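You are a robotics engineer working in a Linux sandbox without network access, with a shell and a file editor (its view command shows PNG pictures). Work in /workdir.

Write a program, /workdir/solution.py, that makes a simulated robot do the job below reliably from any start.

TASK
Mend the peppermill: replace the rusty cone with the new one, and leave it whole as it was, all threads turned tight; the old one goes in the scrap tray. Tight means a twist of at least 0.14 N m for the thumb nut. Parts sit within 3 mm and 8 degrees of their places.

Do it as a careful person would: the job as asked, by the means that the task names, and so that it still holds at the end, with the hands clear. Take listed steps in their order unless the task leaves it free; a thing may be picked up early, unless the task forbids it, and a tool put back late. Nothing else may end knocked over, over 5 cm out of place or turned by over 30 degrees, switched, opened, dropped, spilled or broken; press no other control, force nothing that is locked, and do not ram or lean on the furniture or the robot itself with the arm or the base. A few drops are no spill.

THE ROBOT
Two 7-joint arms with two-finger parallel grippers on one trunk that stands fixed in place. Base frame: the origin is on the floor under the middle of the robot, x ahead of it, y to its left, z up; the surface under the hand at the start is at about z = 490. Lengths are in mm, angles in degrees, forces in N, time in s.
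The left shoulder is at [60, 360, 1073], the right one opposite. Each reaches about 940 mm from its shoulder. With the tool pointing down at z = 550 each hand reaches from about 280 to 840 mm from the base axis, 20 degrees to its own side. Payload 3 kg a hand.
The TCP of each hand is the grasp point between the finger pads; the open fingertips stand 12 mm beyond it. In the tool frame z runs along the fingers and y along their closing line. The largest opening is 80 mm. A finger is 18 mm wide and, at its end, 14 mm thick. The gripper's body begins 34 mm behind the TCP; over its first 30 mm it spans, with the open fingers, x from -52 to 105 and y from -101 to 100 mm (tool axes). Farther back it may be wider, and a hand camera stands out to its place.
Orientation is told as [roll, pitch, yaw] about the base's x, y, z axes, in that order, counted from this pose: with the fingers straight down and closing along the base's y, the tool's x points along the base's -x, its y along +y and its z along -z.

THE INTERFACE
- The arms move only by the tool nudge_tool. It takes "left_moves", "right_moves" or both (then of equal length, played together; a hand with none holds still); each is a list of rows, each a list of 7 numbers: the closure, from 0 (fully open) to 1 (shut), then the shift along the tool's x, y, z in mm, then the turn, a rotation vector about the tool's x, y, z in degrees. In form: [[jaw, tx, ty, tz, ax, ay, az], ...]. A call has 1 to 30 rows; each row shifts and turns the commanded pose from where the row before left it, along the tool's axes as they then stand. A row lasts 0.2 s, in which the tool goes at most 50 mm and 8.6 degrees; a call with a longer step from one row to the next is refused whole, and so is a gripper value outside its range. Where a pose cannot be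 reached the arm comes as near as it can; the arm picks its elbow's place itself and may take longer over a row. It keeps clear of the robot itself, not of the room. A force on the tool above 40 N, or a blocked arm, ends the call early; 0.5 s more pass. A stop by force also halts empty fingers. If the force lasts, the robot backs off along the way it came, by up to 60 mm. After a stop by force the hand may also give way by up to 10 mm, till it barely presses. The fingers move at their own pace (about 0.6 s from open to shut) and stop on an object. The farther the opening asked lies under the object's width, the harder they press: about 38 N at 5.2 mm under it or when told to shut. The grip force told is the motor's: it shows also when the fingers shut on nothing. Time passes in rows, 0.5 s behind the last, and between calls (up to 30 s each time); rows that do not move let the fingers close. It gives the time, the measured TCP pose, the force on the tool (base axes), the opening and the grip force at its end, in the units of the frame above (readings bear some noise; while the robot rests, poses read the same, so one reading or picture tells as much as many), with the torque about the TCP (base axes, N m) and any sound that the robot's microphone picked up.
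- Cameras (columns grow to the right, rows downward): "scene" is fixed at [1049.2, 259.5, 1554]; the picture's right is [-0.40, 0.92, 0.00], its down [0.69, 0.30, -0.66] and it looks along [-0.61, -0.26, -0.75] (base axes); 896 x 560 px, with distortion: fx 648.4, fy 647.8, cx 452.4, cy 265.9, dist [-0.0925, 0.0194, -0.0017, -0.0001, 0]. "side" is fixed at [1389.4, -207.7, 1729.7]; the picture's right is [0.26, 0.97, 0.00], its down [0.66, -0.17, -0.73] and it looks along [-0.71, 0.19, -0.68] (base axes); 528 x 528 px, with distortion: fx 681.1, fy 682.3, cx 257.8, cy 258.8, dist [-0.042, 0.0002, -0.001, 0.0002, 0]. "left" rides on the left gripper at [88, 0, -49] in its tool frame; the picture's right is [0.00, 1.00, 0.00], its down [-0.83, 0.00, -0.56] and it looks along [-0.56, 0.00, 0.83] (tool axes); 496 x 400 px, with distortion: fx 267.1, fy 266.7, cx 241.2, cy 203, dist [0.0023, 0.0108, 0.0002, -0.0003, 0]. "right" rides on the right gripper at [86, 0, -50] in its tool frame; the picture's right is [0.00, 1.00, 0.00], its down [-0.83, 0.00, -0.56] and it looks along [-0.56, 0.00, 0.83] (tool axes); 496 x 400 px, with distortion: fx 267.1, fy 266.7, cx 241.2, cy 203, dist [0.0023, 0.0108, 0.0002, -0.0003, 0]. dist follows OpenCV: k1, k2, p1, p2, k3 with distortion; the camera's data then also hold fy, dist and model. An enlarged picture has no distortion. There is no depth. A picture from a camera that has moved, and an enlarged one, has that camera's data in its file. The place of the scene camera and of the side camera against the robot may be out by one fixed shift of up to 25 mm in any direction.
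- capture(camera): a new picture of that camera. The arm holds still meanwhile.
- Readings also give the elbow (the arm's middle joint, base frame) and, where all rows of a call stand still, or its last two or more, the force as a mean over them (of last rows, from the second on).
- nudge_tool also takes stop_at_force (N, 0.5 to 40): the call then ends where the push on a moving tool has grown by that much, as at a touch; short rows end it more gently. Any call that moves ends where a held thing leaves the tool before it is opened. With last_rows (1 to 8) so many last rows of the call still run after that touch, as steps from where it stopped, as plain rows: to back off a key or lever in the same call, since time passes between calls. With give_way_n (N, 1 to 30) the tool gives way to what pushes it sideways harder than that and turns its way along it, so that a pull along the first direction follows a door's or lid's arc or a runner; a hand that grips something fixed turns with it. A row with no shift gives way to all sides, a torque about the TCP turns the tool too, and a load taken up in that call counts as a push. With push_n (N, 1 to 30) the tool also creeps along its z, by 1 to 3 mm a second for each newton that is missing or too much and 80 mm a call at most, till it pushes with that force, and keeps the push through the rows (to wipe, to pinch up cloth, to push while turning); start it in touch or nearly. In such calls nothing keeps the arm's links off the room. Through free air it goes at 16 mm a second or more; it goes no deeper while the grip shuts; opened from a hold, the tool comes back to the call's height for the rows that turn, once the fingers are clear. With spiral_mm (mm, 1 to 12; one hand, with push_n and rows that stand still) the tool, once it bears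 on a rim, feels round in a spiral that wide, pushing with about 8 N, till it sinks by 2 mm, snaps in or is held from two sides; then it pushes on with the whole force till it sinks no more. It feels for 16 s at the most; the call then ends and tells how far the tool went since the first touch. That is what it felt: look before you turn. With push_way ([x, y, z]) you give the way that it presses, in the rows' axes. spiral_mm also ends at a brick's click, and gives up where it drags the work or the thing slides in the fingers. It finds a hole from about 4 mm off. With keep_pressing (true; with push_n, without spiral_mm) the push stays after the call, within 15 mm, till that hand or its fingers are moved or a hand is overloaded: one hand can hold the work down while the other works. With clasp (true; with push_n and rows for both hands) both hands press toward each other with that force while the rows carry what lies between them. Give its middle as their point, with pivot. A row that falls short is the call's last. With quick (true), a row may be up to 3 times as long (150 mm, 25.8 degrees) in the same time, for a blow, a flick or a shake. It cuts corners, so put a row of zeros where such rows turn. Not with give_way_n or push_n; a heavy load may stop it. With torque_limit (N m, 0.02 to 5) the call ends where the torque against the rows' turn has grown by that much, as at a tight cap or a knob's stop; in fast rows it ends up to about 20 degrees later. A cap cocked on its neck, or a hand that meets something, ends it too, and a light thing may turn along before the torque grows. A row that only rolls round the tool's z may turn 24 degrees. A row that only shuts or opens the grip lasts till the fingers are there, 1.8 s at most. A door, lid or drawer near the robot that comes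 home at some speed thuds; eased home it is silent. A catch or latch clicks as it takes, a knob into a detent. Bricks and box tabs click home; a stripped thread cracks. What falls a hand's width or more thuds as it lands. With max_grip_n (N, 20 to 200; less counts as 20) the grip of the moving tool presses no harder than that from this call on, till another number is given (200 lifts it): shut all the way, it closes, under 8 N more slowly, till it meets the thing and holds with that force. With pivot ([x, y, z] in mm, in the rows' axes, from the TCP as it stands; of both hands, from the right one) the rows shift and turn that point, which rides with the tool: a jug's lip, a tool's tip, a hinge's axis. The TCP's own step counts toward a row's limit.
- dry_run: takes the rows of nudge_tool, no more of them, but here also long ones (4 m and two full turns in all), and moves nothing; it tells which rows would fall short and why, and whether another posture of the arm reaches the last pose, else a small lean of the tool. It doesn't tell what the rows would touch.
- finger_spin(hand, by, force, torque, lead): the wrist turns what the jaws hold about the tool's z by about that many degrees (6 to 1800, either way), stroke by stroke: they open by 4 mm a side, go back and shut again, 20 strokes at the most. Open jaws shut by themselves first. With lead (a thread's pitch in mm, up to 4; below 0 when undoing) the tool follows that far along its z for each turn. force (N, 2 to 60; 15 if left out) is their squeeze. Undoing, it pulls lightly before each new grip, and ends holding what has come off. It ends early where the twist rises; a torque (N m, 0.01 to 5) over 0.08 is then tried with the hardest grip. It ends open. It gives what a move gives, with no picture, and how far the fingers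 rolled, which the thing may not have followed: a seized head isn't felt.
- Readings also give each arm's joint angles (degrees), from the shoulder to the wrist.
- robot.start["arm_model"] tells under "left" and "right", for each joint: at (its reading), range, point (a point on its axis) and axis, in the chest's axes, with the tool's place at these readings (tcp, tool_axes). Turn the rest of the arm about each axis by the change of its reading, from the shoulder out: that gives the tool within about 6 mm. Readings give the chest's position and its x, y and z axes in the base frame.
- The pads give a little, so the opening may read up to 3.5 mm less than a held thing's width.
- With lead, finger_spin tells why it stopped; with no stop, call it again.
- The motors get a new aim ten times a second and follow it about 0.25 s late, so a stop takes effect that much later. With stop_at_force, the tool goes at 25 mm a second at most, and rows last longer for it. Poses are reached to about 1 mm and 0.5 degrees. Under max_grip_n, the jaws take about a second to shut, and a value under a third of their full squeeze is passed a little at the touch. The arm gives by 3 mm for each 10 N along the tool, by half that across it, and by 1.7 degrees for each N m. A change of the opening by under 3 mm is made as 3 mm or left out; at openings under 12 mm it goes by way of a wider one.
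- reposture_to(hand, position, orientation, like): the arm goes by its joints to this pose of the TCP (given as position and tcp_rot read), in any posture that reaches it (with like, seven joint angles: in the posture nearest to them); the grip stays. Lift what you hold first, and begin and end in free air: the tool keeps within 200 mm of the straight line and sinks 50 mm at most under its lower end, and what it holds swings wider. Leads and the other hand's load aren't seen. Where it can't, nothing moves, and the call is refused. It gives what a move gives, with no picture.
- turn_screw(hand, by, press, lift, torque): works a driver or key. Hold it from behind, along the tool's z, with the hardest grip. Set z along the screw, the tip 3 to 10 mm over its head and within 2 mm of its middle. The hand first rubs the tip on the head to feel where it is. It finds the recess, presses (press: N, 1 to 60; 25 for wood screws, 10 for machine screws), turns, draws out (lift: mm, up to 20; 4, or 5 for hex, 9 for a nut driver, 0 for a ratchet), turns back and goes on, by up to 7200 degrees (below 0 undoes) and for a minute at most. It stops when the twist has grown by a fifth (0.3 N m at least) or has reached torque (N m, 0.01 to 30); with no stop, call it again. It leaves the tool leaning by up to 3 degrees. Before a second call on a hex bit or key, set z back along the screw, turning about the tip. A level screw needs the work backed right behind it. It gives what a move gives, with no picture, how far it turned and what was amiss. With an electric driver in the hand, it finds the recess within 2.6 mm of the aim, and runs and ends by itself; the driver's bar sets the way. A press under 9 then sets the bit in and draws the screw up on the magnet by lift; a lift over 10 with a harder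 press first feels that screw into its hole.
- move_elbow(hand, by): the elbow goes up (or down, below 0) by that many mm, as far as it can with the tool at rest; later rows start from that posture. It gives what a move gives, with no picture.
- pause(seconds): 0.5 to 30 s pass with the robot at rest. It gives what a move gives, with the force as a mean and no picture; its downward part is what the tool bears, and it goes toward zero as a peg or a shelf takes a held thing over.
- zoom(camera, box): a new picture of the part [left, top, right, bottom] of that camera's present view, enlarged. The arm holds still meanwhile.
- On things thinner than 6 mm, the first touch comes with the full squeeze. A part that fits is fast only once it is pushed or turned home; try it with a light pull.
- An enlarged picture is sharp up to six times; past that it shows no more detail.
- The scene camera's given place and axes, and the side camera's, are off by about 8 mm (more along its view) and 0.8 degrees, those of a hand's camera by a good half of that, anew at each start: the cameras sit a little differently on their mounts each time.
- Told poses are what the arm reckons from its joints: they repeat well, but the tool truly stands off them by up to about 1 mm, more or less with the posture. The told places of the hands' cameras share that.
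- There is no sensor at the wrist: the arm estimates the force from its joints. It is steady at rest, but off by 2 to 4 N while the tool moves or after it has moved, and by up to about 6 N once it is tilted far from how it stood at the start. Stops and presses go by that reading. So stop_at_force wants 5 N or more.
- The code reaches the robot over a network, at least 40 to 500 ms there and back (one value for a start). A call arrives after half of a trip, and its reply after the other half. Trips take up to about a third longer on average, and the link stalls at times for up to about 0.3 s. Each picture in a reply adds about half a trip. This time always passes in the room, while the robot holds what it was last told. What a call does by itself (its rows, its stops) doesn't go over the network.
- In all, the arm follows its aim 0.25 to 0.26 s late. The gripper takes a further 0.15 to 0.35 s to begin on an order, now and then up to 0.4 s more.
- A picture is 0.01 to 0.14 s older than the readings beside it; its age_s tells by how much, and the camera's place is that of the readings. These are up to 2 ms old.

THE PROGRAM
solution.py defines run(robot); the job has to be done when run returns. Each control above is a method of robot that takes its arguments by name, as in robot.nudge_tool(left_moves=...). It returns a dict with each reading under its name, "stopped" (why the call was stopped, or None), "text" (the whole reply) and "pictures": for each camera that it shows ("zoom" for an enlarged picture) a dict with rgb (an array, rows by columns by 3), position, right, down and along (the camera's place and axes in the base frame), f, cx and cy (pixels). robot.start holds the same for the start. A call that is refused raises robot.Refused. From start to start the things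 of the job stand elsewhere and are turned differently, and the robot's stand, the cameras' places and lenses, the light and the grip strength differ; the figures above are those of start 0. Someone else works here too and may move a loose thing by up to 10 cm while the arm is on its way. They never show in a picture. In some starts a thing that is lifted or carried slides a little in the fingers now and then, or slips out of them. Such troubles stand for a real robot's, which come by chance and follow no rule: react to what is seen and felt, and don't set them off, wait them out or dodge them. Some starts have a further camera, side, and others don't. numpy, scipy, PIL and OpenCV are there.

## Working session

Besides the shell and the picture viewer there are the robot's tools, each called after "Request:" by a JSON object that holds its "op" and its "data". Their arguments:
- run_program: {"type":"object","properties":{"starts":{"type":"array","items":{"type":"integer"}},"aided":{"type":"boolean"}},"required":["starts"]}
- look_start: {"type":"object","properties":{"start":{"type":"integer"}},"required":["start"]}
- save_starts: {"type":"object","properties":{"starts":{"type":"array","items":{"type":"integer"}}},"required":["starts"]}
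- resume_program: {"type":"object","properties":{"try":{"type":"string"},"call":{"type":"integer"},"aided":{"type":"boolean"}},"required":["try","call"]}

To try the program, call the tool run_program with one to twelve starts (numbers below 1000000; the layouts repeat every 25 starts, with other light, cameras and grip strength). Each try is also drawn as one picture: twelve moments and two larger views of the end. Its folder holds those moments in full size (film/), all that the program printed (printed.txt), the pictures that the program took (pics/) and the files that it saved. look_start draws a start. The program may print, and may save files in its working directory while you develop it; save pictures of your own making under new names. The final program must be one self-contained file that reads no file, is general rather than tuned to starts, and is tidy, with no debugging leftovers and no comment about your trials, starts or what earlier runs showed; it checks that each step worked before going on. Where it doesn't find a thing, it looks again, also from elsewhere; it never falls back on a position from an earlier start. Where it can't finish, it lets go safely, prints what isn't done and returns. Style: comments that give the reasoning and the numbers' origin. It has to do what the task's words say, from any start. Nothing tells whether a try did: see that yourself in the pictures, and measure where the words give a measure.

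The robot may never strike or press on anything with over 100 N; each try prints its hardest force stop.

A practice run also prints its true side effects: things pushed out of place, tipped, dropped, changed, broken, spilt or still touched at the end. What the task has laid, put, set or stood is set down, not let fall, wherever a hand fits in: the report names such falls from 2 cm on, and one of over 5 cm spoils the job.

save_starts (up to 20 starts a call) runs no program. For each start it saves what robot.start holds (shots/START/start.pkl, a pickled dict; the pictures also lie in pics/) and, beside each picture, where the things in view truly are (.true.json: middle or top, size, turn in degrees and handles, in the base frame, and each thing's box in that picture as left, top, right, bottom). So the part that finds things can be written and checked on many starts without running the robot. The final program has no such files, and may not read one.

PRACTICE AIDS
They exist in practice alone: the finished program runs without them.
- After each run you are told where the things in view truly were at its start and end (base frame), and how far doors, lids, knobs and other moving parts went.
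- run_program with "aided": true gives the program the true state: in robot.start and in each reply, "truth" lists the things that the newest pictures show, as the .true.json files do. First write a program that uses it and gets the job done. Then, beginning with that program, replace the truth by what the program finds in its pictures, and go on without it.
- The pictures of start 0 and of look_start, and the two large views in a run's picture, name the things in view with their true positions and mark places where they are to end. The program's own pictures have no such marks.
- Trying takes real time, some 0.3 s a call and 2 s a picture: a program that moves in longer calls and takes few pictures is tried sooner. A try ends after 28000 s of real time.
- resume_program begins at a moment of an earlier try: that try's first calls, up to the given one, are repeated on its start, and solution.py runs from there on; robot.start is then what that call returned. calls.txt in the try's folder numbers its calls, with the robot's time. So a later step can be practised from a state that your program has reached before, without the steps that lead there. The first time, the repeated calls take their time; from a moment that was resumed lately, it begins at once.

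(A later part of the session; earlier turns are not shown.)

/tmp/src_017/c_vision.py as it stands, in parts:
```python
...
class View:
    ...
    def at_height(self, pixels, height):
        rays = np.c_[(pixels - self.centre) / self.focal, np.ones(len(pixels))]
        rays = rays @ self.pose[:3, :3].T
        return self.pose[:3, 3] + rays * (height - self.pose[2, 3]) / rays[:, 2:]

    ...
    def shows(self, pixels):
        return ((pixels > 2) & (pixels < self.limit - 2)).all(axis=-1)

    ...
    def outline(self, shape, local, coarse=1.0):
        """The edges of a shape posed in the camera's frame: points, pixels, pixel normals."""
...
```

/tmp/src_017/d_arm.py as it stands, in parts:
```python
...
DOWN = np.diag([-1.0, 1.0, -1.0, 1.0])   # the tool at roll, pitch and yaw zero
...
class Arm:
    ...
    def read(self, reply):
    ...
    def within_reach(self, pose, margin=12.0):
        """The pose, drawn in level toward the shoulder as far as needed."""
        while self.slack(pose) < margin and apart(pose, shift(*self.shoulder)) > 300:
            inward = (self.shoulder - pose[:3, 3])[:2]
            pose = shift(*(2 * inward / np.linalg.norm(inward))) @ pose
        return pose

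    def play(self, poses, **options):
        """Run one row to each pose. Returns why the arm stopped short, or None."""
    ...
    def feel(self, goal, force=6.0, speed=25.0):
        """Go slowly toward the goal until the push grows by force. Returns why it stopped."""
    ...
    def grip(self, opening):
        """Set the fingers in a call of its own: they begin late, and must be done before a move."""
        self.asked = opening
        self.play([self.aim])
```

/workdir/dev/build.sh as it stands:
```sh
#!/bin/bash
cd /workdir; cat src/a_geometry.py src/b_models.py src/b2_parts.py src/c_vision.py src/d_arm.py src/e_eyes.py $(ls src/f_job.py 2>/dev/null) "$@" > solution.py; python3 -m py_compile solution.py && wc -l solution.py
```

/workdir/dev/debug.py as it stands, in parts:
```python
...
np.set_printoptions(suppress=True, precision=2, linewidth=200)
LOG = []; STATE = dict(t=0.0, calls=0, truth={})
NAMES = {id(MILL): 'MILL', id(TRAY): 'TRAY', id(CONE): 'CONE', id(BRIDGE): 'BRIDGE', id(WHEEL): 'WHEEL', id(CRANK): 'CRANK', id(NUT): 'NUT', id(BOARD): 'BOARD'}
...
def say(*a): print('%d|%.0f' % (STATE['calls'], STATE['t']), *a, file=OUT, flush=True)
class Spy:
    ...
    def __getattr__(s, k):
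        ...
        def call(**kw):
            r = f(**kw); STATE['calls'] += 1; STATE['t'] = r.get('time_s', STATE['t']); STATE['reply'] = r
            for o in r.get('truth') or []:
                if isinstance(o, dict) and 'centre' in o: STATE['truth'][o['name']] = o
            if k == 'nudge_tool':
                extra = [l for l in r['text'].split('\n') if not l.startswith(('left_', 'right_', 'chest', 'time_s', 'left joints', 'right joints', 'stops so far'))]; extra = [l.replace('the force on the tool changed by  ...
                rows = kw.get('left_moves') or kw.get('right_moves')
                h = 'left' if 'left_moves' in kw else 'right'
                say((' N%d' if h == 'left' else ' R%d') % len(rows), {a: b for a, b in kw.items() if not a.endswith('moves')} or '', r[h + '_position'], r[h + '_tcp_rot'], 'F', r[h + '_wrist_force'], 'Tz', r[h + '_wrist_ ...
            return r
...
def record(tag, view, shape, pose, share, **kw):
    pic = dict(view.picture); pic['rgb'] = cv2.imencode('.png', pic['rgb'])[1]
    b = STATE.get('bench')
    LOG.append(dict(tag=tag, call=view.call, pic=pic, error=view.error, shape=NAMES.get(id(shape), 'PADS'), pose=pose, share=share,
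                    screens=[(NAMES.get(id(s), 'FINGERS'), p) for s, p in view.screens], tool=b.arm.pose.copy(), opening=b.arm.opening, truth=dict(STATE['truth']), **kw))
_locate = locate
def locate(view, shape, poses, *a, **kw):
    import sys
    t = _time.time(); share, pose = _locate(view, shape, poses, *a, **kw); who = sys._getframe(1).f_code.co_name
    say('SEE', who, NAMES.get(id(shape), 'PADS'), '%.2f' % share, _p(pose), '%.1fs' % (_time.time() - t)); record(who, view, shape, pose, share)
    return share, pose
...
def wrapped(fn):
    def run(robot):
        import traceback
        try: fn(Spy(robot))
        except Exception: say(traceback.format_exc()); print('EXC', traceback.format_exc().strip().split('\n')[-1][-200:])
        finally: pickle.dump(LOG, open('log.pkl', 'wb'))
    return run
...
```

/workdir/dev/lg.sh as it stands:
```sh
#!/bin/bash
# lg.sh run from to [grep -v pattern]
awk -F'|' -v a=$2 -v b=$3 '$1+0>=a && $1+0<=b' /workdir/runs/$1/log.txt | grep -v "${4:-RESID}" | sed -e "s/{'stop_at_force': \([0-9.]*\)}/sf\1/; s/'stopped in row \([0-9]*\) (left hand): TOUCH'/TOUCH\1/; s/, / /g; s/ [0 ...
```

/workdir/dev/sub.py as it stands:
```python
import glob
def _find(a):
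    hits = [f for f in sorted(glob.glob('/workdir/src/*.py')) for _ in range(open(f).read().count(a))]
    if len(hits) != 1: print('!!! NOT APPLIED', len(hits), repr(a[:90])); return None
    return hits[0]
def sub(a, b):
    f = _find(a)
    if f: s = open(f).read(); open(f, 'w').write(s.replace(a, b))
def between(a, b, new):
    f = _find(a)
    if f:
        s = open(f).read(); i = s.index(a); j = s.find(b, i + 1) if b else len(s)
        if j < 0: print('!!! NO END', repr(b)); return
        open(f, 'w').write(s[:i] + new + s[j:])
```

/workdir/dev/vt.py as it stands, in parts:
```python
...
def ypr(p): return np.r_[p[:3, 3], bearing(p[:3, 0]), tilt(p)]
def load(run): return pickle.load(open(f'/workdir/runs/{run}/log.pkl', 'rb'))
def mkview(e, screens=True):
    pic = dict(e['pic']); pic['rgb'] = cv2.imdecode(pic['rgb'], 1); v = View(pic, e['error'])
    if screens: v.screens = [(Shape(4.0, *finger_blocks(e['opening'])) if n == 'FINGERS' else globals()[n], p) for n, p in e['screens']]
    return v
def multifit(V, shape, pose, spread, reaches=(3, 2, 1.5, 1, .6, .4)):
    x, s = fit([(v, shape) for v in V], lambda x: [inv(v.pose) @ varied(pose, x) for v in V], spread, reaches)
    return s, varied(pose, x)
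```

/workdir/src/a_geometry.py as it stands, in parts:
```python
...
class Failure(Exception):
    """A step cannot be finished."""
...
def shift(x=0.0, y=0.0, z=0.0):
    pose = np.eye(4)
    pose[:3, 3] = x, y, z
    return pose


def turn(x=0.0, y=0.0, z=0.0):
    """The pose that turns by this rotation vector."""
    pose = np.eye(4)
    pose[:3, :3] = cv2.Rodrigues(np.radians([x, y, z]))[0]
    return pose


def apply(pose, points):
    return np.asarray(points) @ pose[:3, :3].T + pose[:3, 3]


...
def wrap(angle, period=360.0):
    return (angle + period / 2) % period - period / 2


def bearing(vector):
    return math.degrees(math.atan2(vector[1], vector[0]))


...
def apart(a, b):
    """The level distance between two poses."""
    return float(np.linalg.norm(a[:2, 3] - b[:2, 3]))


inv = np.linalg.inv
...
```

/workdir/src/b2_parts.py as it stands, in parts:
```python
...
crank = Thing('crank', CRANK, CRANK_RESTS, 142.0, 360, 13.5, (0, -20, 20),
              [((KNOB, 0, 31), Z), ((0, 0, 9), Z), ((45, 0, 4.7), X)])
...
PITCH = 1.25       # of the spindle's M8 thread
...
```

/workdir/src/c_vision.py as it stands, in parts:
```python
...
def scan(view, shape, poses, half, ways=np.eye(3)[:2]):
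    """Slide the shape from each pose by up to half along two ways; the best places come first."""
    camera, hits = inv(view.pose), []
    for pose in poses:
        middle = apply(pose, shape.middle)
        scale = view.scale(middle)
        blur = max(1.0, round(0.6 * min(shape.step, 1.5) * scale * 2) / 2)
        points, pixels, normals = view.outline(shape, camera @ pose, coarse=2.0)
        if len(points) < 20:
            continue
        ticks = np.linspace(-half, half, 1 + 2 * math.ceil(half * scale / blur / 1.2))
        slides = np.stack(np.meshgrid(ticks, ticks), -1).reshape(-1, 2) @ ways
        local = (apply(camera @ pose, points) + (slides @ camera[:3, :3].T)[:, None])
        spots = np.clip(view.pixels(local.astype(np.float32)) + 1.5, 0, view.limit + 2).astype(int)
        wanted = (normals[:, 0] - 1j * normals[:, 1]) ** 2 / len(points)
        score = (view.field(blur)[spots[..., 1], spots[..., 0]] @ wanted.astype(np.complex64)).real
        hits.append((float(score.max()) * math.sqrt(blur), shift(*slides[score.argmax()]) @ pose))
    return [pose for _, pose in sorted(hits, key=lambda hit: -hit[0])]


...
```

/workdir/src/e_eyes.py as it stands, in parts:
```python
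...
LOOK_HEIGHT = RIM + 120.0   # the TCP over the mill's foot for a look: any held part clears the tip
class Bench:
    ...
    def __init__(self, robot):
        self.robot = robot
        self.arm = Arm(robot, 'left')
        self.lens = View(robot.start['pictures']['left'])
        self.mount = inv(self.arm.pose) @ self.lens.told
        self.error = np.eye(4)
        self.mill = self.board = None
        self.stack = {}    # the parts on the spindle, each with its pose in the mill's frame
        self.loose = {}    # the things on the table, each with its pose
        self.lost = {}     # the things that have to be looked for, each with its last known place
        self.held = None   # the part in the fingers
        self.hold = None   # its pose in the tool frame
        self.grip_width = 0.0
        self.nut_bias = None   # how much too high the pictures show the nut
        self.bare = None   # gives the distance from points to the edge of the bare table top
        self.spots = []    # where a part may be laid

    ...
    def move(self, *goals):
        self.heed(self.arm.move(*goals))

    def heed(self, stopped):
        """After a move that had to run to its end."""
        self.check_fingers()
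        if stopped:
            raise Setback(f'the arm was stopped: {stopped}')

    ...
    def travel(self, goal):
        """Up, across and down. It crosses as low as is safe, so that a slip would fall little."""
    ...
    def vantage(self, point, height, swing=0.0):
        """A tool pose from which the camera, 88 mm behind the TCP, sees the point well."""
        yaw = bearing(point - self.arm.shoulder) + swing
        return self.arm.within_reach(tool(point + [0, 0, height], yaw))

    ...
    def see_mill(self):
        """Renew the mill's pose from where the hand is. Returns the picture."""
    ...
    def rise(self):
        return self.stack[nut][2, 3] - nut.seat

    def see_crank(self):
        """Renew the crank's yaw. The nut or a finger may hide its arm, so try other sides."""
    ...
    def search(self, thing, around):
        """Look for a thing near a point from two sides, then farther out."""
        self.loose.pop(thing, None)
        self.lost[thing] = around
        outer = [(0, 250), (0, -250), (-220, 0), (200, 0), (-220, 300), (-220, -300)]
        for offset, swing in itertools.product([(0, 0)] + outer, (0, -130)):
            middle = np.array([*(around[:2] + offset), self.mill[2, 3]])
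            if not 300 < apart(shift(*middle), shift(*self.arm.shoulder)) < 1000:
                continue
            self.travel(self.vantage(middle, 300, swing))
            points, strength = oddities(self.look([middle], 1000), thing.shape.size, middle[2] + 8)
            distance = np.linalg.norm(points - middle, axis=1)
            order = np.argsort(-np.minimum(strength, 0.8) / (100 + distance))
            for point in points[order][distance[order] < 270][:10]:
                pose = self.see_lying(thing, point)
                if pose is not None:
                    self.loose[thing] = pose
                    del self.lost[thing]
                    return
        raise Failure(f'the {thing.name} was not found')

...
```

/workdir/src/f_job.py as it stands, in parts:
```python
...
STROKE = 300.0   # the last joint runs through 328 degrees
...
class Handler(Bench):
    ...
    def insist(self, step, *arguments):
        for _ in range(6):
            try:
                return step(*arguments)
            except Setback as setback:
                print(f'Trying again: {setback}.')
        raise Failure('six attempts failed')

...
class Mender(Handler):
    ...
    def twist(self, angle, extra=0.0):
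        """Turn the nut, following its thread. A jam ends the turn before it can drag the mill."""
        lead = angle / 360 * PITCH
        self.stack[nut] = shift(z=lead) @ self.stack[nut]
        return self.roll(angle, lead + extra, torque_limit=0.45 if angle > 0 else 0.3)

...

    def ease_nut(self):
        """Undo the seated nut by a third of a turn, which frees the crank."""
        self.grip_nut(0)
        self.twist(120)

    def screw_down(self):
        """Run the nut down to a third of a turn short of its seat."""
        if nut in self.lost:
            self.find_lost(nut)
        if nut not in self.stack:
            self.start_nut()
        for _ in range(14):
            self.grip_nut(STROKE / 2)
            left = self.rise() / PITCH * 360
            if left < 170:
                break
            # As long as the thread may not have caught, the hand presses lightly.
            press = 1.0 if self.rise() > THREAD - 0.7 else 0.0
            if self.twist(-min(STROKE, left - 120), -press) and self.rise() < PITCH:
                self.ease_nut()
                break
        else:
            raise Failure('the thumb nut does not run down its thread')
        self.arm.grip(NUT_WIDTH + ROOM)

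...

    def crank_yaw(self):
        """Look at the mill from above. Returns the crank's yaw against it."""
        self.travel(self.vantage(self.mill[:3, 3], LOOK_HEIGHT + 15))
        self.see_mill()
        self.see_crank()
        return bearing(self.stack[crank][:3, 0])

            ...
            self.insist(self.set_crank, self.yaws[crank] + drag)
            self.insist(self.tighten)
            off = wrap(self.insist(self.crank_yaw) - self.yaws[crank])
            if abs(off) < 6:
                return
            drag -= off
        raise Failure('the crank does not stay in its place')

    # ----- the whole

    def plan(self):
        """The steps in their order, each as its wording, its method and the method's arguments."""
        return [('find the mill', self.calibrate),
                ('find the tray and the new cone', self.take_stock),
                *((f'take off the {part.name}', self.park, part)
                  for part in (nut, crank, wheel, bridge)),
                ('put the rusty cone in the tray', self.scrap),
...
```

```bash
cd /workdir; grep -n "INJECT\|STEP\|CRANK\|SETBACK\|GRASP" runs/018_start22/log.txt | cut -d: -f2- | cut -c1-150 | head -120
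```

```text
1|2 STEP _ca
16|36 STEP take_stock
18|36 SEE see_on_spindle CRANK 0.56 [774.73 149.22 926.77 y-83.4 t0.7] 0.8s
28|55 STEP park thumb nut
86|163 INJECT thumb nut 9 of 21 at [-154.13   27.45  191.45]
88|168 SETBACK the thumb nut slipped out of the fingers
95|177 GRASP thumb nut [615.65 177.63 770.79 y-0.0 t0.1] tool [615.64 177.62 785.29  14.96   0.02  -0.07] truth [616.0, 177.0, 781.0] 0
106|195 STEP park crank
109|200 SEE see_on_spindle CRANK 0.63 [775.00 149.10 926.39 y-82.5 t3.7] 1.6s
109|200 GRASP crank [774.96 149.35 926.59 y-82.5 t0.0] tool [774.96 149.35 940.09 -82.48   0.     0.  ] truth [780.0, 109.0, 944.0] 4
115|209 SEE tight CRANK 0.59 [775.54 149.22 954.08 y-82.4 t3.5]
115|209 SEE see_hold CRANK 0.60 [775.48 149.73 954.24 y-82.4 t4.5] 1.0s
115|209 INJECT crank 20 of 24 at [-175.45  112.49   49.75]
117|216 SETBACK the crank slipped out of the fingers
122|226 SEE see_lying CRANK 0.74 [599.52 263.13 771.59 y-172.7 t2.8] 83.8s
122|226 SEE see_lying CRANK 0.34 [539.81 262.43 782.39 y21.9 t84.6] 54.7s
122|226 SEE see_lying CRANK 0.28 [522.27 251.86 782.44 y-7.1 t89.3] 46.7s
123|226 SEE see_close CRANK 0.61 [599.38 263.30 771.53 y-173.0 t2.8] 0.6s
126|264 SEE see_close CRANK 0.74 [598.97 262.93 771.44 y-172.7 t2.5] 0.4s
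126|264 GRASP crank [598.97 262.93 771.44 y-172.7 t2.5] tool [ 598.42  262.75  784.93 -172.71    0.76   -2.34] truth [559.0, 258.0, 789.0] 3
132|272 SEE tight CRANK 0.56 [598.81 263.48 796.28 y-172.4 t3.2]
132|272 SEE see_hold CRANK 0.57 [599.02 263.50 796.37 y-172.4 t3.5] 0.5s
137|282 STEP park setting wheel
139|285 GRASP setting wheel [774.47 149.47 916.81 y97.1 t0.0] tool [ 774.47  149.47  930.31 -172.95    0.      0.  ] truth [775.0, 150.0, 921.0] 0
150|306 STEP park bridge
152|311 GRASP bridge [774.72 149.40 902.63 y97.1 t0.0] tool [774.72 149.4  917.13 -82.93   0.     0.  ] truth [775.0, 149.0, 908.0] 0
163|334 STEP scrap
165|338 GRASP rusty cone [774.66 149.60 872.53 y97.0 t0.0] tool [774.66 149.6  917.53 -82.98   0.     0.  ] truth [775.0, 150.0, 894.0] 0
170|348 INJECT rusty cone 12 of 15 at [ -49.7  -177.1   139.11]
172|353 SETBACK the rusty cone slipped out of the fingers
177|358 STEP put_on new cone
179|366 GRASP new cone [770.19 343.02 784.78 y-0.1 t0.1] tool [770.31 343.03 829.78 -30.12  -0.02   0.14] truth [770.0, 343.0, 806.0] 0
194|391 STEP put_on bridge
196|395 GRASP bridge [486.78 118.00 770.55 y96.9 t0.3] tool [486.8  118.08 785.05 -83.07  -0.29   0.1 ] truth [487.0, 118.0, 776.0] 0
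201|402 INJECT bridge 4 of 16 at [-287.92  -31.46  191.75]
203|406 SETBACK the bridge slipped out of the fingers
210|443 GRASP bridge [486.06 117.40 770.47 y96.9 t0.3] tool [486.08 117.47 784.97 -83.11  -0.3    0.09] truth [486.0, 117.0, 776.0] 0
225|468 STEP put_on setting wheel
227|472 GRASP setting wheel [583.85 102.03 770.73 y97.1 t0.0] tool [583.85 102.03 784.23 -82.89   0.01   0.02] truth [583.0, 102.0, 775.0] 0
242|495 STEP put_on crank
244|500 SEE see_close CRANK 0.73 [598.96 262.26 771.59 y-172.5 t2.5] 1.1s
244|500 GRASP crank [598.96 262.26 771.59 y-172.5 t2.5] tool [ 598.39  262.1   785.07 -172.51    0.7    -2.44] truth [559.0, 257.0, 789.0] 3
252|513 SEE tight CRANK 0.59 [775.37 150.93 961.23 y-83.3 t0.7]
252|513 SEE see_hold CRANK 0.60 [775.36 151.08 961.23 y-83.3 t1.1] 0.7s
259|525 STEP fasten
259|525 STEP screw_down
261|531 GRASP thumb nut [598.96 180.26 770.66 y0.0 t0.1] tool [598.94 180.24 785.16  45.     0.06  -0.06] truth [599.0, 180.0, 781.0] 0
323|641 STEP set_crank 181.98193869707646
326|646 SEE see_on_spindle CRANK 0.58 [773.11 152.48 926.73 y-87.2 t2.2] 1.8s
335|661 SEE see_on_spindle CRANK 0.64 [773.35 152.39 925.82 y-85.7 t1.7] 1.9s
344|677 SEE see_on_spindle CRANK 0.55 [773.40 152.58 926.54 y-84.8 t2.3] 1.5s
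344|677 STEP tighten
382|712 STEP crank_yaw
385|716 SEE see_on_spindle CRANK 0.65 [773.74 152.02 927.22 y-131.4 t0.7] 0.9s
385|716 STEP ease_nut
395|731 STEP screw_down
402|738 STEP set_crank 228.51940359696516
405|743 SEE see_on_spindle CRANK 0.63 [773.01 152.46 927.17 y-127.9 t2.0] 1.2s
414|763 SEE see_on_spindle CRANK 0.68 [773.70 152.69 925.92 y-38.2 t1.8] 1.4s
414|763 STEP tighten
451|798 STEP crank_yaw
454|801 SEE see_on_spindle CRANK 0.64 [773.65 152.46 926.58 y-95.5 t0.6] 1.3s
454|801 STEP ease_nut
464|816 STEP screw_down
471|824 STEP set_crank 239.12605054221115
474|830 SEE see_on_spindle CRANK 0.65 [773.32 152.59 926.17 y-92.8 t1.4] 1.4s
483|848 SEE see_on_spindle CRANK 0.57 [773.13 152.60 926.02 y-27.0 t1.7] 1.2s
483|848 STEP tighten
518|882 STEP crank_yaw
521|885 SEE see_on_spindle CRANK 0.60 [772.87 152.80 926.17 y-29.8 t0.7] 0.9s
521|885 STEP unload
```

```bash
cd /workdir; dev/lg.sh 018_start22 344 385 RESID 150; dev/lg.sh 018_start22 414 454 "RESID" 110 | head -50
```

```text
344|677 SEE see_on_spindle CRANK 0.55 [773.40 152.58 926.54 y-84.8 t2.3]
344|677 STEP tighten
345|679  N1  [772.6 152.0 1037.1] [-0.1 0.0 -16.3] F [-1.0 -1.8 -1.2] Tz 0.03 o 40.0 0.1 
346|684  N20  [773.2 152.2 1025.3] [0.0 -0.1 88.8] F [-1.1 -1.1 1.8] Tz -0.04 o 40.0 0.2 
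347|684 SEE see_mill MILL 0.76 [773.06 152.58 784.65 y95.0 t0.0]
348|686  N4  [772.8 152.3 985.1] [0.0 -0.1 88.8] F [-0.9 -1.6 -0.5] Tz -0.13 o 40.0 0.0 
349|688  N7 sf7.0 [772.9 152.5 955.2] [0.0 0.0 88.8] F [-1.6 -1.1 1.9] Tz -0.09 o 40.0 0.1 
350|689  N1  [772.9 152.6 955.4] [0.0 -0.1 88.8] F [-1.6 -1.1 1.8] Tz -0.08 o 40.0 0.1 
351|689 SEE see_mill MILL 0.70 [773.19 152.02 784.73 y95.8 t0.0]
351|689 SEE see_on_spindle NUT 0.72 [773.12 151.58 941.41 y95.8 t0.3]
352|691  N4  [773.8 151.9 955.3] [0.0 -0.1 88.8] F [-1.2 -1.1 1.2] Tz -0.08 o 40.0 0.1 
353|692  N1  [773.6 151.9 955.3] [0.0 -0.1 88.8] F [-1.3 -1.2 0.5] Tz -0.09 o 26.0 31.2 
354|693  N4  [773.6 151.9 955.3] [0.0 0.0 88.8] F [-2.1 -0.9 3.9] Tz -0.09 o 26.0 30.9 
355|694  N1  [773.7 151.9 955.3] [0.0 0.0 78.9] F [-1.7 -0.9 4.0] Tz -0.07 o 26.0 30.9 
356|695  N1  [773.7 151.9 955.3] [0.0 -0.1 68.8] F [-1.9 -1.3 3.1] Tz 0.01 o 26.0 30.8 
357|695 SEE see_mill MILL 0.79 [772.79 151.94 784.57 y95.3 t0.0]
358|696  N1  [773.7 151.9 955.2] [0.0 -0.1 59.0] F [-2.1 -1.0 4.3] Tz 0.06 o 26.0 31.5 
359|696 SEE see_mill MILL 0.77 [773.36 152.11 784.86 y95.2 t0.0]
360|697  N1  [773.8 151.9 955.2] [0.0 -0.1 48.9] F [-2.2 -0.1 5.0] Tz 0.01 o 26.0 31.5 
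361|697 SEE see_mill MILL 0.73 [773.08 152.11 784.85 y95.1 t0.0]
362|698  N1  [773.8 151.8 955.2] [0.0 -0.1 38.8] F [-2.6 0.0 3.5] Tz -0.01 o 26.0 30.7 
363|698 SEE see_mill MILL 0.68 [773.20 152.11 784.70 y95.4 t0.0]
364|699  N1  [773.9 151.8 955.1] [0.0 -0.2 28.8] F [-2.7 -0.6 4.5] Tz -0.05 o 26.0 31.0 
365|699 SEE see_mill MILL 0.68 [773.11 152.14 784.68 y95.4 t0.0]
366|700  N1  [773.9 151.8 955.1] [0.0 -0.2 19.0] F [-2.4 -0.7 5.5] Tz -0.19 o 26.0 30.5 
367|701  N1  [773.9 151.7 955.1] [0.0 -0.2 8.9] F [-2.6 -0.7 3.9] Tz -0.06 o 26.0 31.2 
368|702  N1  [773.9 151.7 955.0] [0.0 -0.3 -1.2] F [-1.7 -0.7 3.7] Tz -0.14 o 26.0 31.5 
369|703  N1  [773.9 151.6 955.0] [0.0 -0.3 -11.2] F [-3.2 -1.9 5.2] Tz -0.08 o 26.0 30.8 
370|704  N1  [773.9 151.6 955.0] [0.1 -0.2 -21.2] F [-0.6 -0.6 5.4] Tz -0.08 o 26.0 31.2 
371|704  N1  [773.9 151.6 954.9] [0.0 -0.3 -31.2] F [0.2 -3.1 4.3] Tz -0.03 o 26.0 30.9 
372|704 SEE see_mill MILL 0.73 [773.39 152.22 784.60 y95.2 t0.0]
373|706  N1  [773.8 151.5 954.9] [0.1 -0.3 -41.0] F [0.4 -2.3 4.5] Tz -0.02 o 26.0 30.9 
374|706 SEE see_mill MILL 0.73 [773.30 152.45 784.52 y95.2 t0.0]
375|707  N1  [773.8 151.5 954.9] [0.1 -0.3 -51.0] F [-3.0 -0.3 6.0] Tz 0.15 o 26.0 30.9 
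376|707 SEE see_mill MILL 0.74 [773.07 152.49 784.57 y95.2 t0.0]
377|708  N1  [773.8 151.4 954.8] [0.1 -0.2 -60.9] F [-2.7 -1.0 5.7] Tz 0.23 o 26.0 31.4 
378|708 SEE see_mill MILL 0.69 [773.26 152.63 784.37 y95.2 t0.0]
379|709  N1  [773.4 151.7 954.7] [0.0 0.0 -70.5] F [-2.8 -1.1 3.8] Tz 0.3 o 26.4 30.3 
380|709 SEE see_mill MILL 0.64 [773.31 152.20 784.49 y94.9 t0.0]
381|711  N1  [773.3 151.7 954.6] [0.0 0.0 -70.6] F [-1.5 -1.0 -1.3] Tz -0.04 o 40.3 0.1 
382|712  N4  [773.5 151.7 992.1] [0.0 0.0 -71.1] F [-1.8 -0.9 -1.3] Tz -0.14 o 40.3 0.2 
382|712 STEP crank_yaw
383|716  N14  [773.3 152.0 1037.8] [-0.2 -0.1 -16.5] F [-0.9 -0.9 -1.1] Tz -0.15 o 40.3 0.0 
384|716 SEE see_mill MILL 0.69 [773.27 152.30 784.37 y95.2 t0.0]
385|716 SEE see_on_spindle CRANK 0.65 [773.74 152.02 927.22 y-131.4 t0.7]
385|716 STEP ease_nut
414|763 SEE see_on_spindle CRANK 0.68 [773.70 152.69 925.92 y-38.2 t1.8]
414|763 STEP tighten
415|766  N1  [772.0 152.6 1036.6] [0.1 -0.1 -16.2] F [-0.5 -2.6 0.0] Tz -0.2 o 40.3 0.0 
416|770  N20  [772.2 152.4 1024.6] [-0.1 -0.1 88.5] F [-1.9 -1.5 1.3] Tz -0.05 o 40.3 0.0 
417|770 SEE see_mill MILL 0.75 [773.12 152.24 784.93 y95.3 t0.0]
418|772  N4  [772.5 152.1 985.2] [-0.1 -0.1 88.5] F [-1.4 0.1 -0.2] Tz 0.0 o 40.3 0.0 
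419|774  N7 sf7.0 [772.6 152.4 955.5] [-0.1 -0.1 88.5] F [-1.6 -1.7 2.0] Tz -0.06 o 40.3 0.0 
420|775  N1  [772.6 152.5 955.7] [-0.1 -0.1 88.5] F [-1.6 -1.7 2.0] Tz -0.05 o 40.3 0.0 
421|775 SEE see_mill MILL 0.72 [773.23 151.78 784.91 y95.5 t0.0]
421|775 SEE see_on_spindle NUT 0.73 [773.12 151.46 941.37 y95.5 t0.2]
422|777  N4  [772.5 151.1 955.5] [-0.1 -0.1 88.5] F [-0.4 -0.7 0.2] Tz -0.06 o 40.3 0.0 
423|778  N1  [773.4 151.0 955.5] [-0.2 0.0 89.0] F [2.0 -2.2 0.3] Tz -0.03 o 26.4 30.7 
424|779  N4  [773.4 151.0 955.5] [-0.2 0.0 89.0] F [1.1 -1.8 2.8] Tz -0.03 o 26.4 31.0 
425|780  N1  [773.3 151.0 955.5] [-0.2 -0.1 78.8] F [1.6 -1.9 3.1] Tz -0.02 o 26.4 31.0 
426|780 SEE see_mill MILL 0.74 [773.00 152.03 784.97 y95.2 t0.0]
427|781  N1  [773.2 151.0 955.5] [-0.2 -0.1 68.8] F [0.9 -1.7 3.9] Tz -0.06 o 26.4 30.7 
428|782  N1  [773.1 151.1 955.4] [-0.2 -0.1 58.7] F [1.8 -2.3 3.8] Tz -0.13 o 26.4 31.2 
429|783  N1  [773.0 151.2 955.4] [-0.2 -0.2 48.6] F [0.8 -2.8 4.9] Tz -0.04 o 26.4 30.8 
430|783 SEE see_mill MILL 0.67 [772.93 152.21 784.85 y95.2 t0.0]
431|784  N1  [772.9 151.2 955.4] [0.0 -0.2 38.9] F [-2.7 -1.2 5.3] Tz -0.02 o 26.4 30.9 
432|784 SEE see_mill MILL 0.70 [773.07 152.27 784.73 y95.4 t0.0]
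433|785  N1  [772.9 151.4 955.3] [0.1 0.0 28.9] F [-3.8 -0.5 4.9] Tz -0.08 o 26.4 31.4 
434|786  N1  [772.9 151.4 955.3] [0.1 -0.1 18.8] F [-1.2 -0.3 5.7] Tz -0.06 o 26.4 31.0 
435|787  N1  [772.6 151.7 955.5] [0.2 -0.1 8.8] F [-2.4 -2.6 4.8] Tz -0.07 o 26.4 30.9 
436|788  N1  [772.6 151.8 955.4] [0.2 -0.1 -1.1] F [-2.5 -1.0 5.1] Tz -0.01 o 26.4 31.6 
437|788 SEE see_mill MILL 0.61 [772.63 152.18 784.86 y95.3 t0.0]
438|789  N1  [772.7 151.9 955.4] [0.2 -0.1 -11.0] F [-2.9 -0.2 5.6] Tz 0.01 o 26.4 31.2 
439|789 SEE see_mill MILL 0.57 [773.05 151.99 784.58 y95.3 t0.0]
440|790  N1  [772.7 152.0 955.3] [0.2 -0.1 -20.9] F [-2.6 -1.4 4.6] Tz 0.13 o 26.4 31.2 
441|790 SEE see_mill MILL 0.70 [773.10 152.06 784.43 y95.0 t0.0]
442|791  N1  [772.9 152.0 955.2] [0.0 -0.2 -30.6] F [0.6 -0.3 3.4] Tz 0.17 o 26.4 31.0 
443|791 SEE see_mill MILL 0.73 [772.94 152.10 784.37 y95.1 t0.0]
444|792  N1  [773.0 152.2 955.0] [0.1 -0.2 -40.7] F [0.9 0.0 3.4] Tz 0.1 o 26.7 30.6 
445|792 SEE see_mill MILL 0.70 [773.36 152.31 784.48 y95.2 t0.0]
446|793  N1  [773.0 152.4 954.6] [0.2 -0.1 -50.8] F [0.6 -1.4 3.2] Tz 0.02 o 26.4 31.3 
447|793 SEE see_mill MILL 0.72 [773.18 152.34 784.46 y95.2 t0.0]
448|795  N1  [773.0 152.2 954.0] [0.0 0.0 -60.8] F [0.5 -1.9 4.9] Tz 0.1 o 26.0 30.7 
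449|795 SEE see_mill MILL 0.64 [773.37 152.31 784.34 y94.9 t0.0]
450|796  N1  [773.0 152.2 953.8] [0.0 0.0 -60.8] F [-2.1 -2.6 1.2] Tz -0.03 o 40.0 0.0 
451|798  N4  [772.4 151.7 992.3] [0.0 0.0 -61.3] F [-0.3 -0.5 -1.4] Tz -0.19 o 40.0 0.1 
451|798 STEP crank_yaw
452|801  N12  [773.2 151.9 1037.0] [0.1 0.3 -16.2] F [-1.5 -0.2 -0.5] Tz -0.09 o 40.0 0.0 
453|801 SEE see_mill MILL 0.71 [773.36 152.16 784.37 y95.2 t0.0]
454|801 SEE see_on_spindle CRANK 0.64 [773.65 152.46 926.58 y-95.5 t0.6]
454|801 STEP ease_nut
```

```bash
cd /workdir; ls -la runs/018_start22/log.pkl; cat > /tmp/a.py <<'E'
exec(open('/workdir/dev/vt.py').read())
L=load('018_start22')
for e in L:
    if e['tag']=='see_mill' and e['call']>=323:
        t=e['truth']
        ks=[k for k in t if 'crank' in k or 'nut' in k or 'wheel' in k]
        print(e['call'], '%.0f'%bearing((e['tool']@DOWN)[:3,0]), [(k[:8],t[k].get('yaw',t[k].get('turn')),t[k].get('tilt'),t[k]['centre'][2]) for k in ks])
print(t[ks[0]])
E
python3 /tmp/a.py
```

```text
-rw-r--r-- 1 agent agent 43850091 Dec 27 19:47 runs/018_start22/log.pkl
325 -16 [('setting ', -85.0, 3, 921.0), ('mill cra', -87.0, 3, 944.0), ('thumb nu', 52.0, 0, 952.0)]
334 -16 [('setting ', -85.0, 3, 921.0), ('mill cra', -85.0, 3, 944.0), ('thumb nu', 52.0, 0, 952.0)]
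343 -16 [('setting ', -85.0, 3, 921.0), ('mill cra', -85.0, 3, 944.0), ('thumb nu', 52.0, 0, 952.0)]
347 89 [('setting ', -85.0, 3, 921.0), ('mill cra', -85.0, 3, 944.0), ('thumb nu', 52.0, 0, 952.0)]
351 89 [('setting ', -85.0, 3, 921.0), ('mill cra', -85.0, 3, 944.0), ('thumb nu', 52.0, 0, 952.0)]
357 69 [('setting ', -86.0, 3, 921.0), ('mill cra', -85.0, 3, 945.0), ('thumb nu', 32.0, 0, 952.0)]
359 59 [('setting ', -86.0, 3, 921.0), ('mill cra', -85.0, 3, 945.0), ('thumb nu', 22.0, 0, 952.0)]
361 49 [('setting ', -87.0, 3, 921.0), ('mill cra', -94.0, 3, 945.0), ('thumb nu', 12.0, 0, 952.0)]
363 39 [('setting ', -87.0, 3, 921.0), ('mill cra', -104.0, 3, 945.0), ('thumb nu', 2.0, 0, 952.0)]
365 29 [('setting ', -87.0, 3, 921.0), ('mill cra', -114.0, 3, 945.0), ('thumb nu', -8.0, 0, 952.0)]
372 -31 [('setting ', -92.0, 2, 921.0), ('mill cra', -130.0, 2, 945.0), ('thumb nu', -68.0, 0, 952.0)]
374 -41 [('setting ', -92.0, 2, 921.0), ('mill cra', -130.0, 2, 945.0), ('thumb nu', -78.0, 0, 952.0)]
376 -51 [('setting ', -92.0, 2, 921.0), ('mill cra', -131.0, 2, 945.0), ('thumb nu', -88.0, 0, 952.0)]
378 -61 [('setting ', -93.0, 2, 921.0), ('mill cra', -131.0, 2, 945.0), ('thumb nu', -96.0, 0, 951.0)]
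380 -70 [('setting ', -93.0, 2, 921.0), ('mill cra', -131.0, 2, 945.0), ('thumb nu', -96.0, 0, 951.0)]
384 -16 [('setting ', -93.0, 2, 921.0), ('mill cra', -131.0, 2, 945.0), ('thumb nu', -96.0, 0, 951.0)]
388 -61 [('setting ', -93.0, 2, 921.0), ('mill cra', -131.0, 2, 945.0), ('thumb nu', -96.0, 0, 951.0)]
392 -61 [('setting ', -93.0, 2, 921.0), ('mill cra', -131.0, 2, 945.0), ('thumb nu', -96.0, 0, 951.0)]
399 89 [('setting ', -92.0, 3, 921.0), ('mill cra', -128.0, 3, 945.0), ('thumb nu', 24.0, 0, 952.0)]
404 -16 [('setting ', -92.0, 3, 921.0), ('mill cra', -128.0, 3, 945.0), ('thumb nu', 24.0, 0, 952.0)]
413 -16 [('setting ', -84.0, 3, 921.0), ('mill cra', -39.0, 3, 945.0), ('thumb nu', 24.0, 0, 952.0)]
417 89 [('setting ', -84.0, 3, 921.0), ('mill cra', -39.0, 3, 945.0), ('thumb nu', 24.0, 0, 952.0)]
421 89 [('setting ', -84.0, 3, 921.0), ('mill cra', -39.0, 3, 945.0), ('thumb nu', 24.0, 0, 952.0)]
426 79 [('setting ', -85.0, 3, 921.0), ('mill cra', -39.0, 3, 945.0), ('thumb nu', 14.0, 0, 952.0)]
430 49 [('setting ', -85.0, 3, 921.0), ('mill cra', -51.0, 3, 945.0), ('thumb nu', -16.0, 0, 952.0)]
432 39 [('setting ', -91.0, 2, 921.0), ('mill cra', -60.0, 2, 945.0), ('thumb nu', -26.0, 0, 952.0)]
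437 -1 [('setting ', -94.0, 2, 921.0), ('mill cra', -95.0, 2, 945.0), ('thumb nu', -66.0, 0, 952.0)]
439 -11 [('setting ', -94.0, 2, 921.0), ('mill cra', -95.0, 2, 945.0), ('thumb nu', -76.0, 0, 952.0)]
441 -21 [('setting ', -95.0, 2, 921.0), ('mill cra', -95.0, 2, 945.0), ('thumb nu', -86.0, 0, 952.0)]
443 -31 [('setting ', -95.0, 2, 921.0), ('mill cra', -95.0, 2, 945.0), ('thumb nu', -95.0, 0, 951.0)]
445 -41 [('setting ', -95.0, 2, 921.0), ('mill cra', -95.0, 2, 945.0), ('thumb nu', -96.0, 0, 951.0)]
447 -51 [('setting ', -95.0, 2, 921.0), ('mill cra', -95.0, 2, 945.0), ('thumb nu', -96.0, 0, 951.0)]
449 -61 [('setting ', -95.0, 2, 921.0), ('mill cra', -95.0, 2, 945.0), ('thumb nu', -96.0, 0, 951.0)]
453 -16 [('setting ', -95.0, 2, 921.0), ('mill cra', -95.0, 2, 945.0), ('thumb nu', -96.0, 0, 951.0)]
457 -61 [('setting ', -95.0, 2, 921.0), ('mill cra', -95.0, 2, 945.0), ('thumb nu', -96.0, 0, 951.0)]
461 -61 [('setting ', -95.0, 2, 921.0), ('mill cra', -95.0, 2, 945.0), ('thumb nu', -96.0, 0, 951.0)]
468 89 [('setting ', -94.0, 3, 921.0), ('mill cra', -92.0, 3, 945.0), ('thumb nu', 24.0, 0, 952.0)]
473 -16 [('setting ', -94.0, 3, 921.0), ('mill cra', -92.0, 3, 945.0), ('thumb nu', 24.0, 0, 952.0)]
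482 -16 [('setting ', -90.0, 3, 921.0), ('mill cra', -27.0, 3, 945.0), ('thumb nu', 24.0, 0, 952.0)]
486 89 [('setting ', -90.0, 3, 921.0), ('mill cra', -27.0, 3, 945.0), ('thumb nu', 24.0, 0, 952.0)]
490 89 [('setting ', -90.0, 3, 921.0), ('mill cra', -27.0, 3, 945.0), ('thumb nu', 24.0, 0, 952.0)]
495 79 [('setting ', -90.0, 3, 921.0), ('mill cra', -27.0, 3, 945.0), ('thumb nu', 14.0, 0, 952.0)]
499 49 [('setting ', -91.0, 3, 921.0), ('mill cra', -28.0, 3, 945.0), ('thumb nu', -16.0, 0, 952.0)]
506 -11 [('setting ', -92.0, 2, 921.0), ('mill cra', -29.0, 2, 945.0), ('thumb nu', -76.0, 0, 952.0)]
508 -21 [('setting ', -92.0, 2, 921.0), ('mill cra', -30.0, 2, 945.0), ('thumb nu', -85.0, 0, 952.0)]
510 -31 [('setting ', -92.0, 2, 921.0), ('mill cra', -30.0, 2, 945.0), ('thumb nu', -95.0, 0, 951.0)]
512 -41 [('setting ', -92.0, 2, 921.0), ('mill cra', -30.0, 2, 945.0), ('thumb nu', -96.0, 0, 951.0)]
514 -51 [('setting ', -92.0, 2, 921.0), ('mill cra', -30.0, 2, 945.0), ('thumb nu', -96.0, 0, 951.0)]
516 -61 [('setting ', -92.0, 2, 921.0), ('mill cra', -30.0, 2, 945.0), ('thumb nu', -96.0, 0, 951.0)]
520 -16 [('setting ', -92.0, 2, 921.0), ('mill cra', -30.0, 2, 945.0), ('thumb nu', -96.0, 0, 951.0)]
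{'name': 'setting wheel', 'centre': [773.0, 152.0, 921.0], 'size': [36.0, 34.0, 10.0], 'yaw': -92.0, 'tilt': 2, 'foot_top_z': [915.0, 927.0]}
```

```bash
cd /workdir; cp -r src /tmp/src_018; cat > /tmp/ed.py <<'E'
exec(open('/workdir/dev/sub.py').read())
between('''        middle = apply(pose, shape.middle)
        scale = view.scale(middle)''', '''        ticks = np.linspace(-half''', '''        points, pixels, normals = view.outline(shape, camera @ pose, coarse=2.0)
        if view.shows(pixels).sum() < 10:
            continue
        # The wider the scan, the more the edges are blurred: some 50 x 50 slides always cover it.
        scale = view.scale(apply(pose, shape.middle))
        blur = max(1.0, round(max(0.6 * min(shape.step, 1.5), half / 30) * scale * 2) / 2)
''')
between('''    def ease_nut(self):''', '''    def screw_down''', '')
sub('''            if self.twist(-min(STROKE, left - 120), -press) and self.rise() < PITCH:
                self.ease_nut()
                break
''', '''            if self.twist(-min(STROKE, left - 120), -press) and self.rise() < PITCH:
                break
''')
between('''    def crank_yaw(self):''', '''    # ----- the whole''', '''    def crank_offset(self):
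        """Look at the mill from above. Returns how far the crank is turned from how it was."""
        self.travel(self.vantage(self.mill[:3, 3], LOOK_HEIGHT + 15))
        self.see_mill()
        self.see_crank()
        return wrap(bearing(self.stack[crank][:3, 0]) - self.yaws[crank])

    def set_crank(self):
        """Nudge the crank back to how it was, with the fingers astride its arm."""
        for _ in range(3):
            offset = self.crank_offset()
            if abs(offset) < 2.5:
                return
            path = [self.mill @ turn(z=self.yaws[crank] + a) @ shift(35, 0, crank.seat + 14)
                    for a in np.linspace(offset, 0, 2 + int(abs(offset) / 4))]
            # Leaning the hand 6 degrees gains 20 mm of reach.
            choices = [[pose @ turn(x=lean) @ turn(z=swing) @ DOWN for pose in path]
                       for lean in (0, 6, -6) for swing in (0, 180)]
            poses = next((poses for poses in choices if all(map(self.arm.reaches, poses))), None)
            if poses is None:
                return
            self.arm.asked = 28.0
            self.move(self.arm.within_reach(shift(z=60) @ poses[0], 0), shift(z=20) @ poses[0])
            self.heed(self.arm.feel(poses[0], 7.0))
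            self.arm.grip(14.5)   # the arm is 12.7 mm wide
            self.heed(self.arm.play(poses + poses[-1:] * 2))
            self.arm.grip(28.0)
            self.move(self.arm.within_reach(shift(z=60) @ self.arm.aim, 0))

    def fasten(self):
        """Screw the nut on tight, with the crank where it was.

        The nut may take the crank along as it seats. The crank still turns under the tight nut,
        so it is then turned back, and the nut is tried once more.
        """
        self.insist(self.screw_down)
        for _ in range(3):
            self.insist(self.tighten)
            if abs(self.insist(self.crank_offset)) < 4:
                return
            self.insist(self.set_crank)
        raise Failure('the crank does not stay in its place')

''')
E
python3 /tmp/ed.py
python3 - <<'E'
s=open('/workdir/dev/debug.py').read()
s=s.replace("LOG = []; STATE", "import resource\nT0 = _time.time(); PK = open('log.pkl', 'wb'); STATE")
s=s.replace("            r = f(**kw); STATE", "            if _time.time() - T0 > STATE.get('limit', 2400): raise RuntimeError('watchdog')\n            r = f(**kw); STATE")
s=s.replace("""    pic = dict(view.picture); pic['rgb'] = cv2.imencode('.png', pic['rgb'])[1]
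""","""    pic = None
    if STATE.get('lastview') != view.call: pic = dict(view.picture); pic['rgb'] = cv2.imencode('.png', pic['rgb'])[1]
    STATE['lastview'] = view.call
""")
s=s.replace("LOG.append(dict(", "pickle.dump(dict(").replace("truth=dict(STATE['truth']), **kw))", "truth=dict(STATE['truth']), mill=b.mill, board=b.board, **kw), PK); PK.flush()")
s=s.replace("finally: pickle.dump(LOG, open('log.pkl', 'wb'))", "finally: say('END rss', resource.getrusage(0).ru_maxrss // 1024, 'cpu %.0f' % _time.process_time(), 'real %.0f' % (_time.time() - T0))")
open('/workdir/dev/debug.py','w').write(s)
s=open('/workdir/dev/vt.py').read()
s=s.replace("def load(run): return pickle.load(open(f'/workdir/runs/{run}/log.pkl', 'rb'))", """def load(run):
    f = open(f'/workdir/runs/{run}/log.pkl', 'rb'); L = []
    while True:
        try: e = pickle.load(f)
        except Exception: return L
        if isinstance(e, list): return e
        if e['pic'] is None: e['pic'] = L[-1]['pic']
        L.append(e)""")
open('/workdir/dev/vt.py','w').write(s)
E
cat > /tmp/a.py <<'E'
exec(open('/workdir/dev/vt.py').read())
import resource
for s in (20,21,22,24,26,27,29,32):
    L=load('018_start%d'%s); seen=set()
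    for e in L:
        if e['tag']=='see_lying' and e['shape'] in ('CRANK','BRIDGE','TRAY') and e['share']>.45:
            th={'CRANK':crank,'BRIDGE':bridge,'TRAY':tray}[e['shape']]; v=mkview(e); shape=th.shape
            rest,period=th.rest(e['pose']); c=apply(e['pose'],shape.middle); floor=(e['pose']@inv(rest))[2,3]
            point=v.at_height(np.array([v.limit/2]),floor+8)[0]
            centred = shift(*-apply(rest, shape.middle)[:2]) @ rest
            poses = [shift(*point[:2], round(floor)) @ turn(z=yaw) @ centred for yaw in np.arange(0, period or 1, 300 / shape.size)]
            t=time.time(); sh,p=locate(v,shape,poses,shape.size,[5,5,1,3,3,8],tries=4)
            print(s,e['call'],e['shape'],'%.2f %.2f'%(e['share'],sh),'%.1f'%apart(p,e['pose']),'%.1fs'%(time.time()-t),resource.getrusage(0).ru_maxrss//1024)
E
python3 /tmp/a.py
```

```text
20 23 TRAY 0.84 0.84 0.0 1.1s 137
21 25 TRAY 0.66 0.66 0.2 0.9s 156
21 134 BRIDGE 0.85 0.85 0.0 1.9s 208
21 134 BRIDGE 0.73 0.70 2.7 1.7s 208
21 240 CRANK 0.66 0.66 0.1 3.5s 208
22 23 TRAY 0.73 0.73 0.1 1.4s 208
22 122 CRANK 0.74 0.58 1.3 3.1s 230
22 207 BRIDGE 0.82 0.82 0.1 1.8s 250
22 207 BRIDGE 0.64 0.69 0.1 1.7s 250
24 23 TRAY 0.90 0.81 0.1 1.0s 250
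24 177 BRIDGE 0.75 0.75 0.1 1.8s 250
24 177 BRIDGE 0.59 0.49 0.1 1.4s 250
24 225 CRANK 0.63 0.63 0.1 3.2s 250
26 23 TRAY 0.67 0.67 0.3 1.2s 250
26 121 CRANK 0.65 0.67 0.4 3.7s 250
27 23 TRAY 0.54 0.55 3.8 1.2s 250
27 106 CRANK 0.61 0.57 0.7 3.1s 250
29 23 TRAY 0.74 0.68 5.3 0.9s 250
32 23 TRAY 0.69 0.69 0.0 0.9s 250
```

```bash
cd /workdir; cat > /tmp/ed.py <<'E'
exec(open('/workdir/dev/sub.py').read())
sub('''        self.loose.pop(thing, None)
        self.lost[thing] = around
''', '''        self.searches += 1
        if self.searches > 12:
            raise Failure(f'the {thing.name} keeps getting lost')
        self.loose.pop(thing, None)
        self.lost[thing] = around
''')
sub('''        self.held = None   # the part in the fingers
''', '''        self.searches = 0
        self.held = None   # the part in the fingers
''')
E
python3 /tmp/ed.py; dev/build.sh
```

```text
1661 solution.py
```

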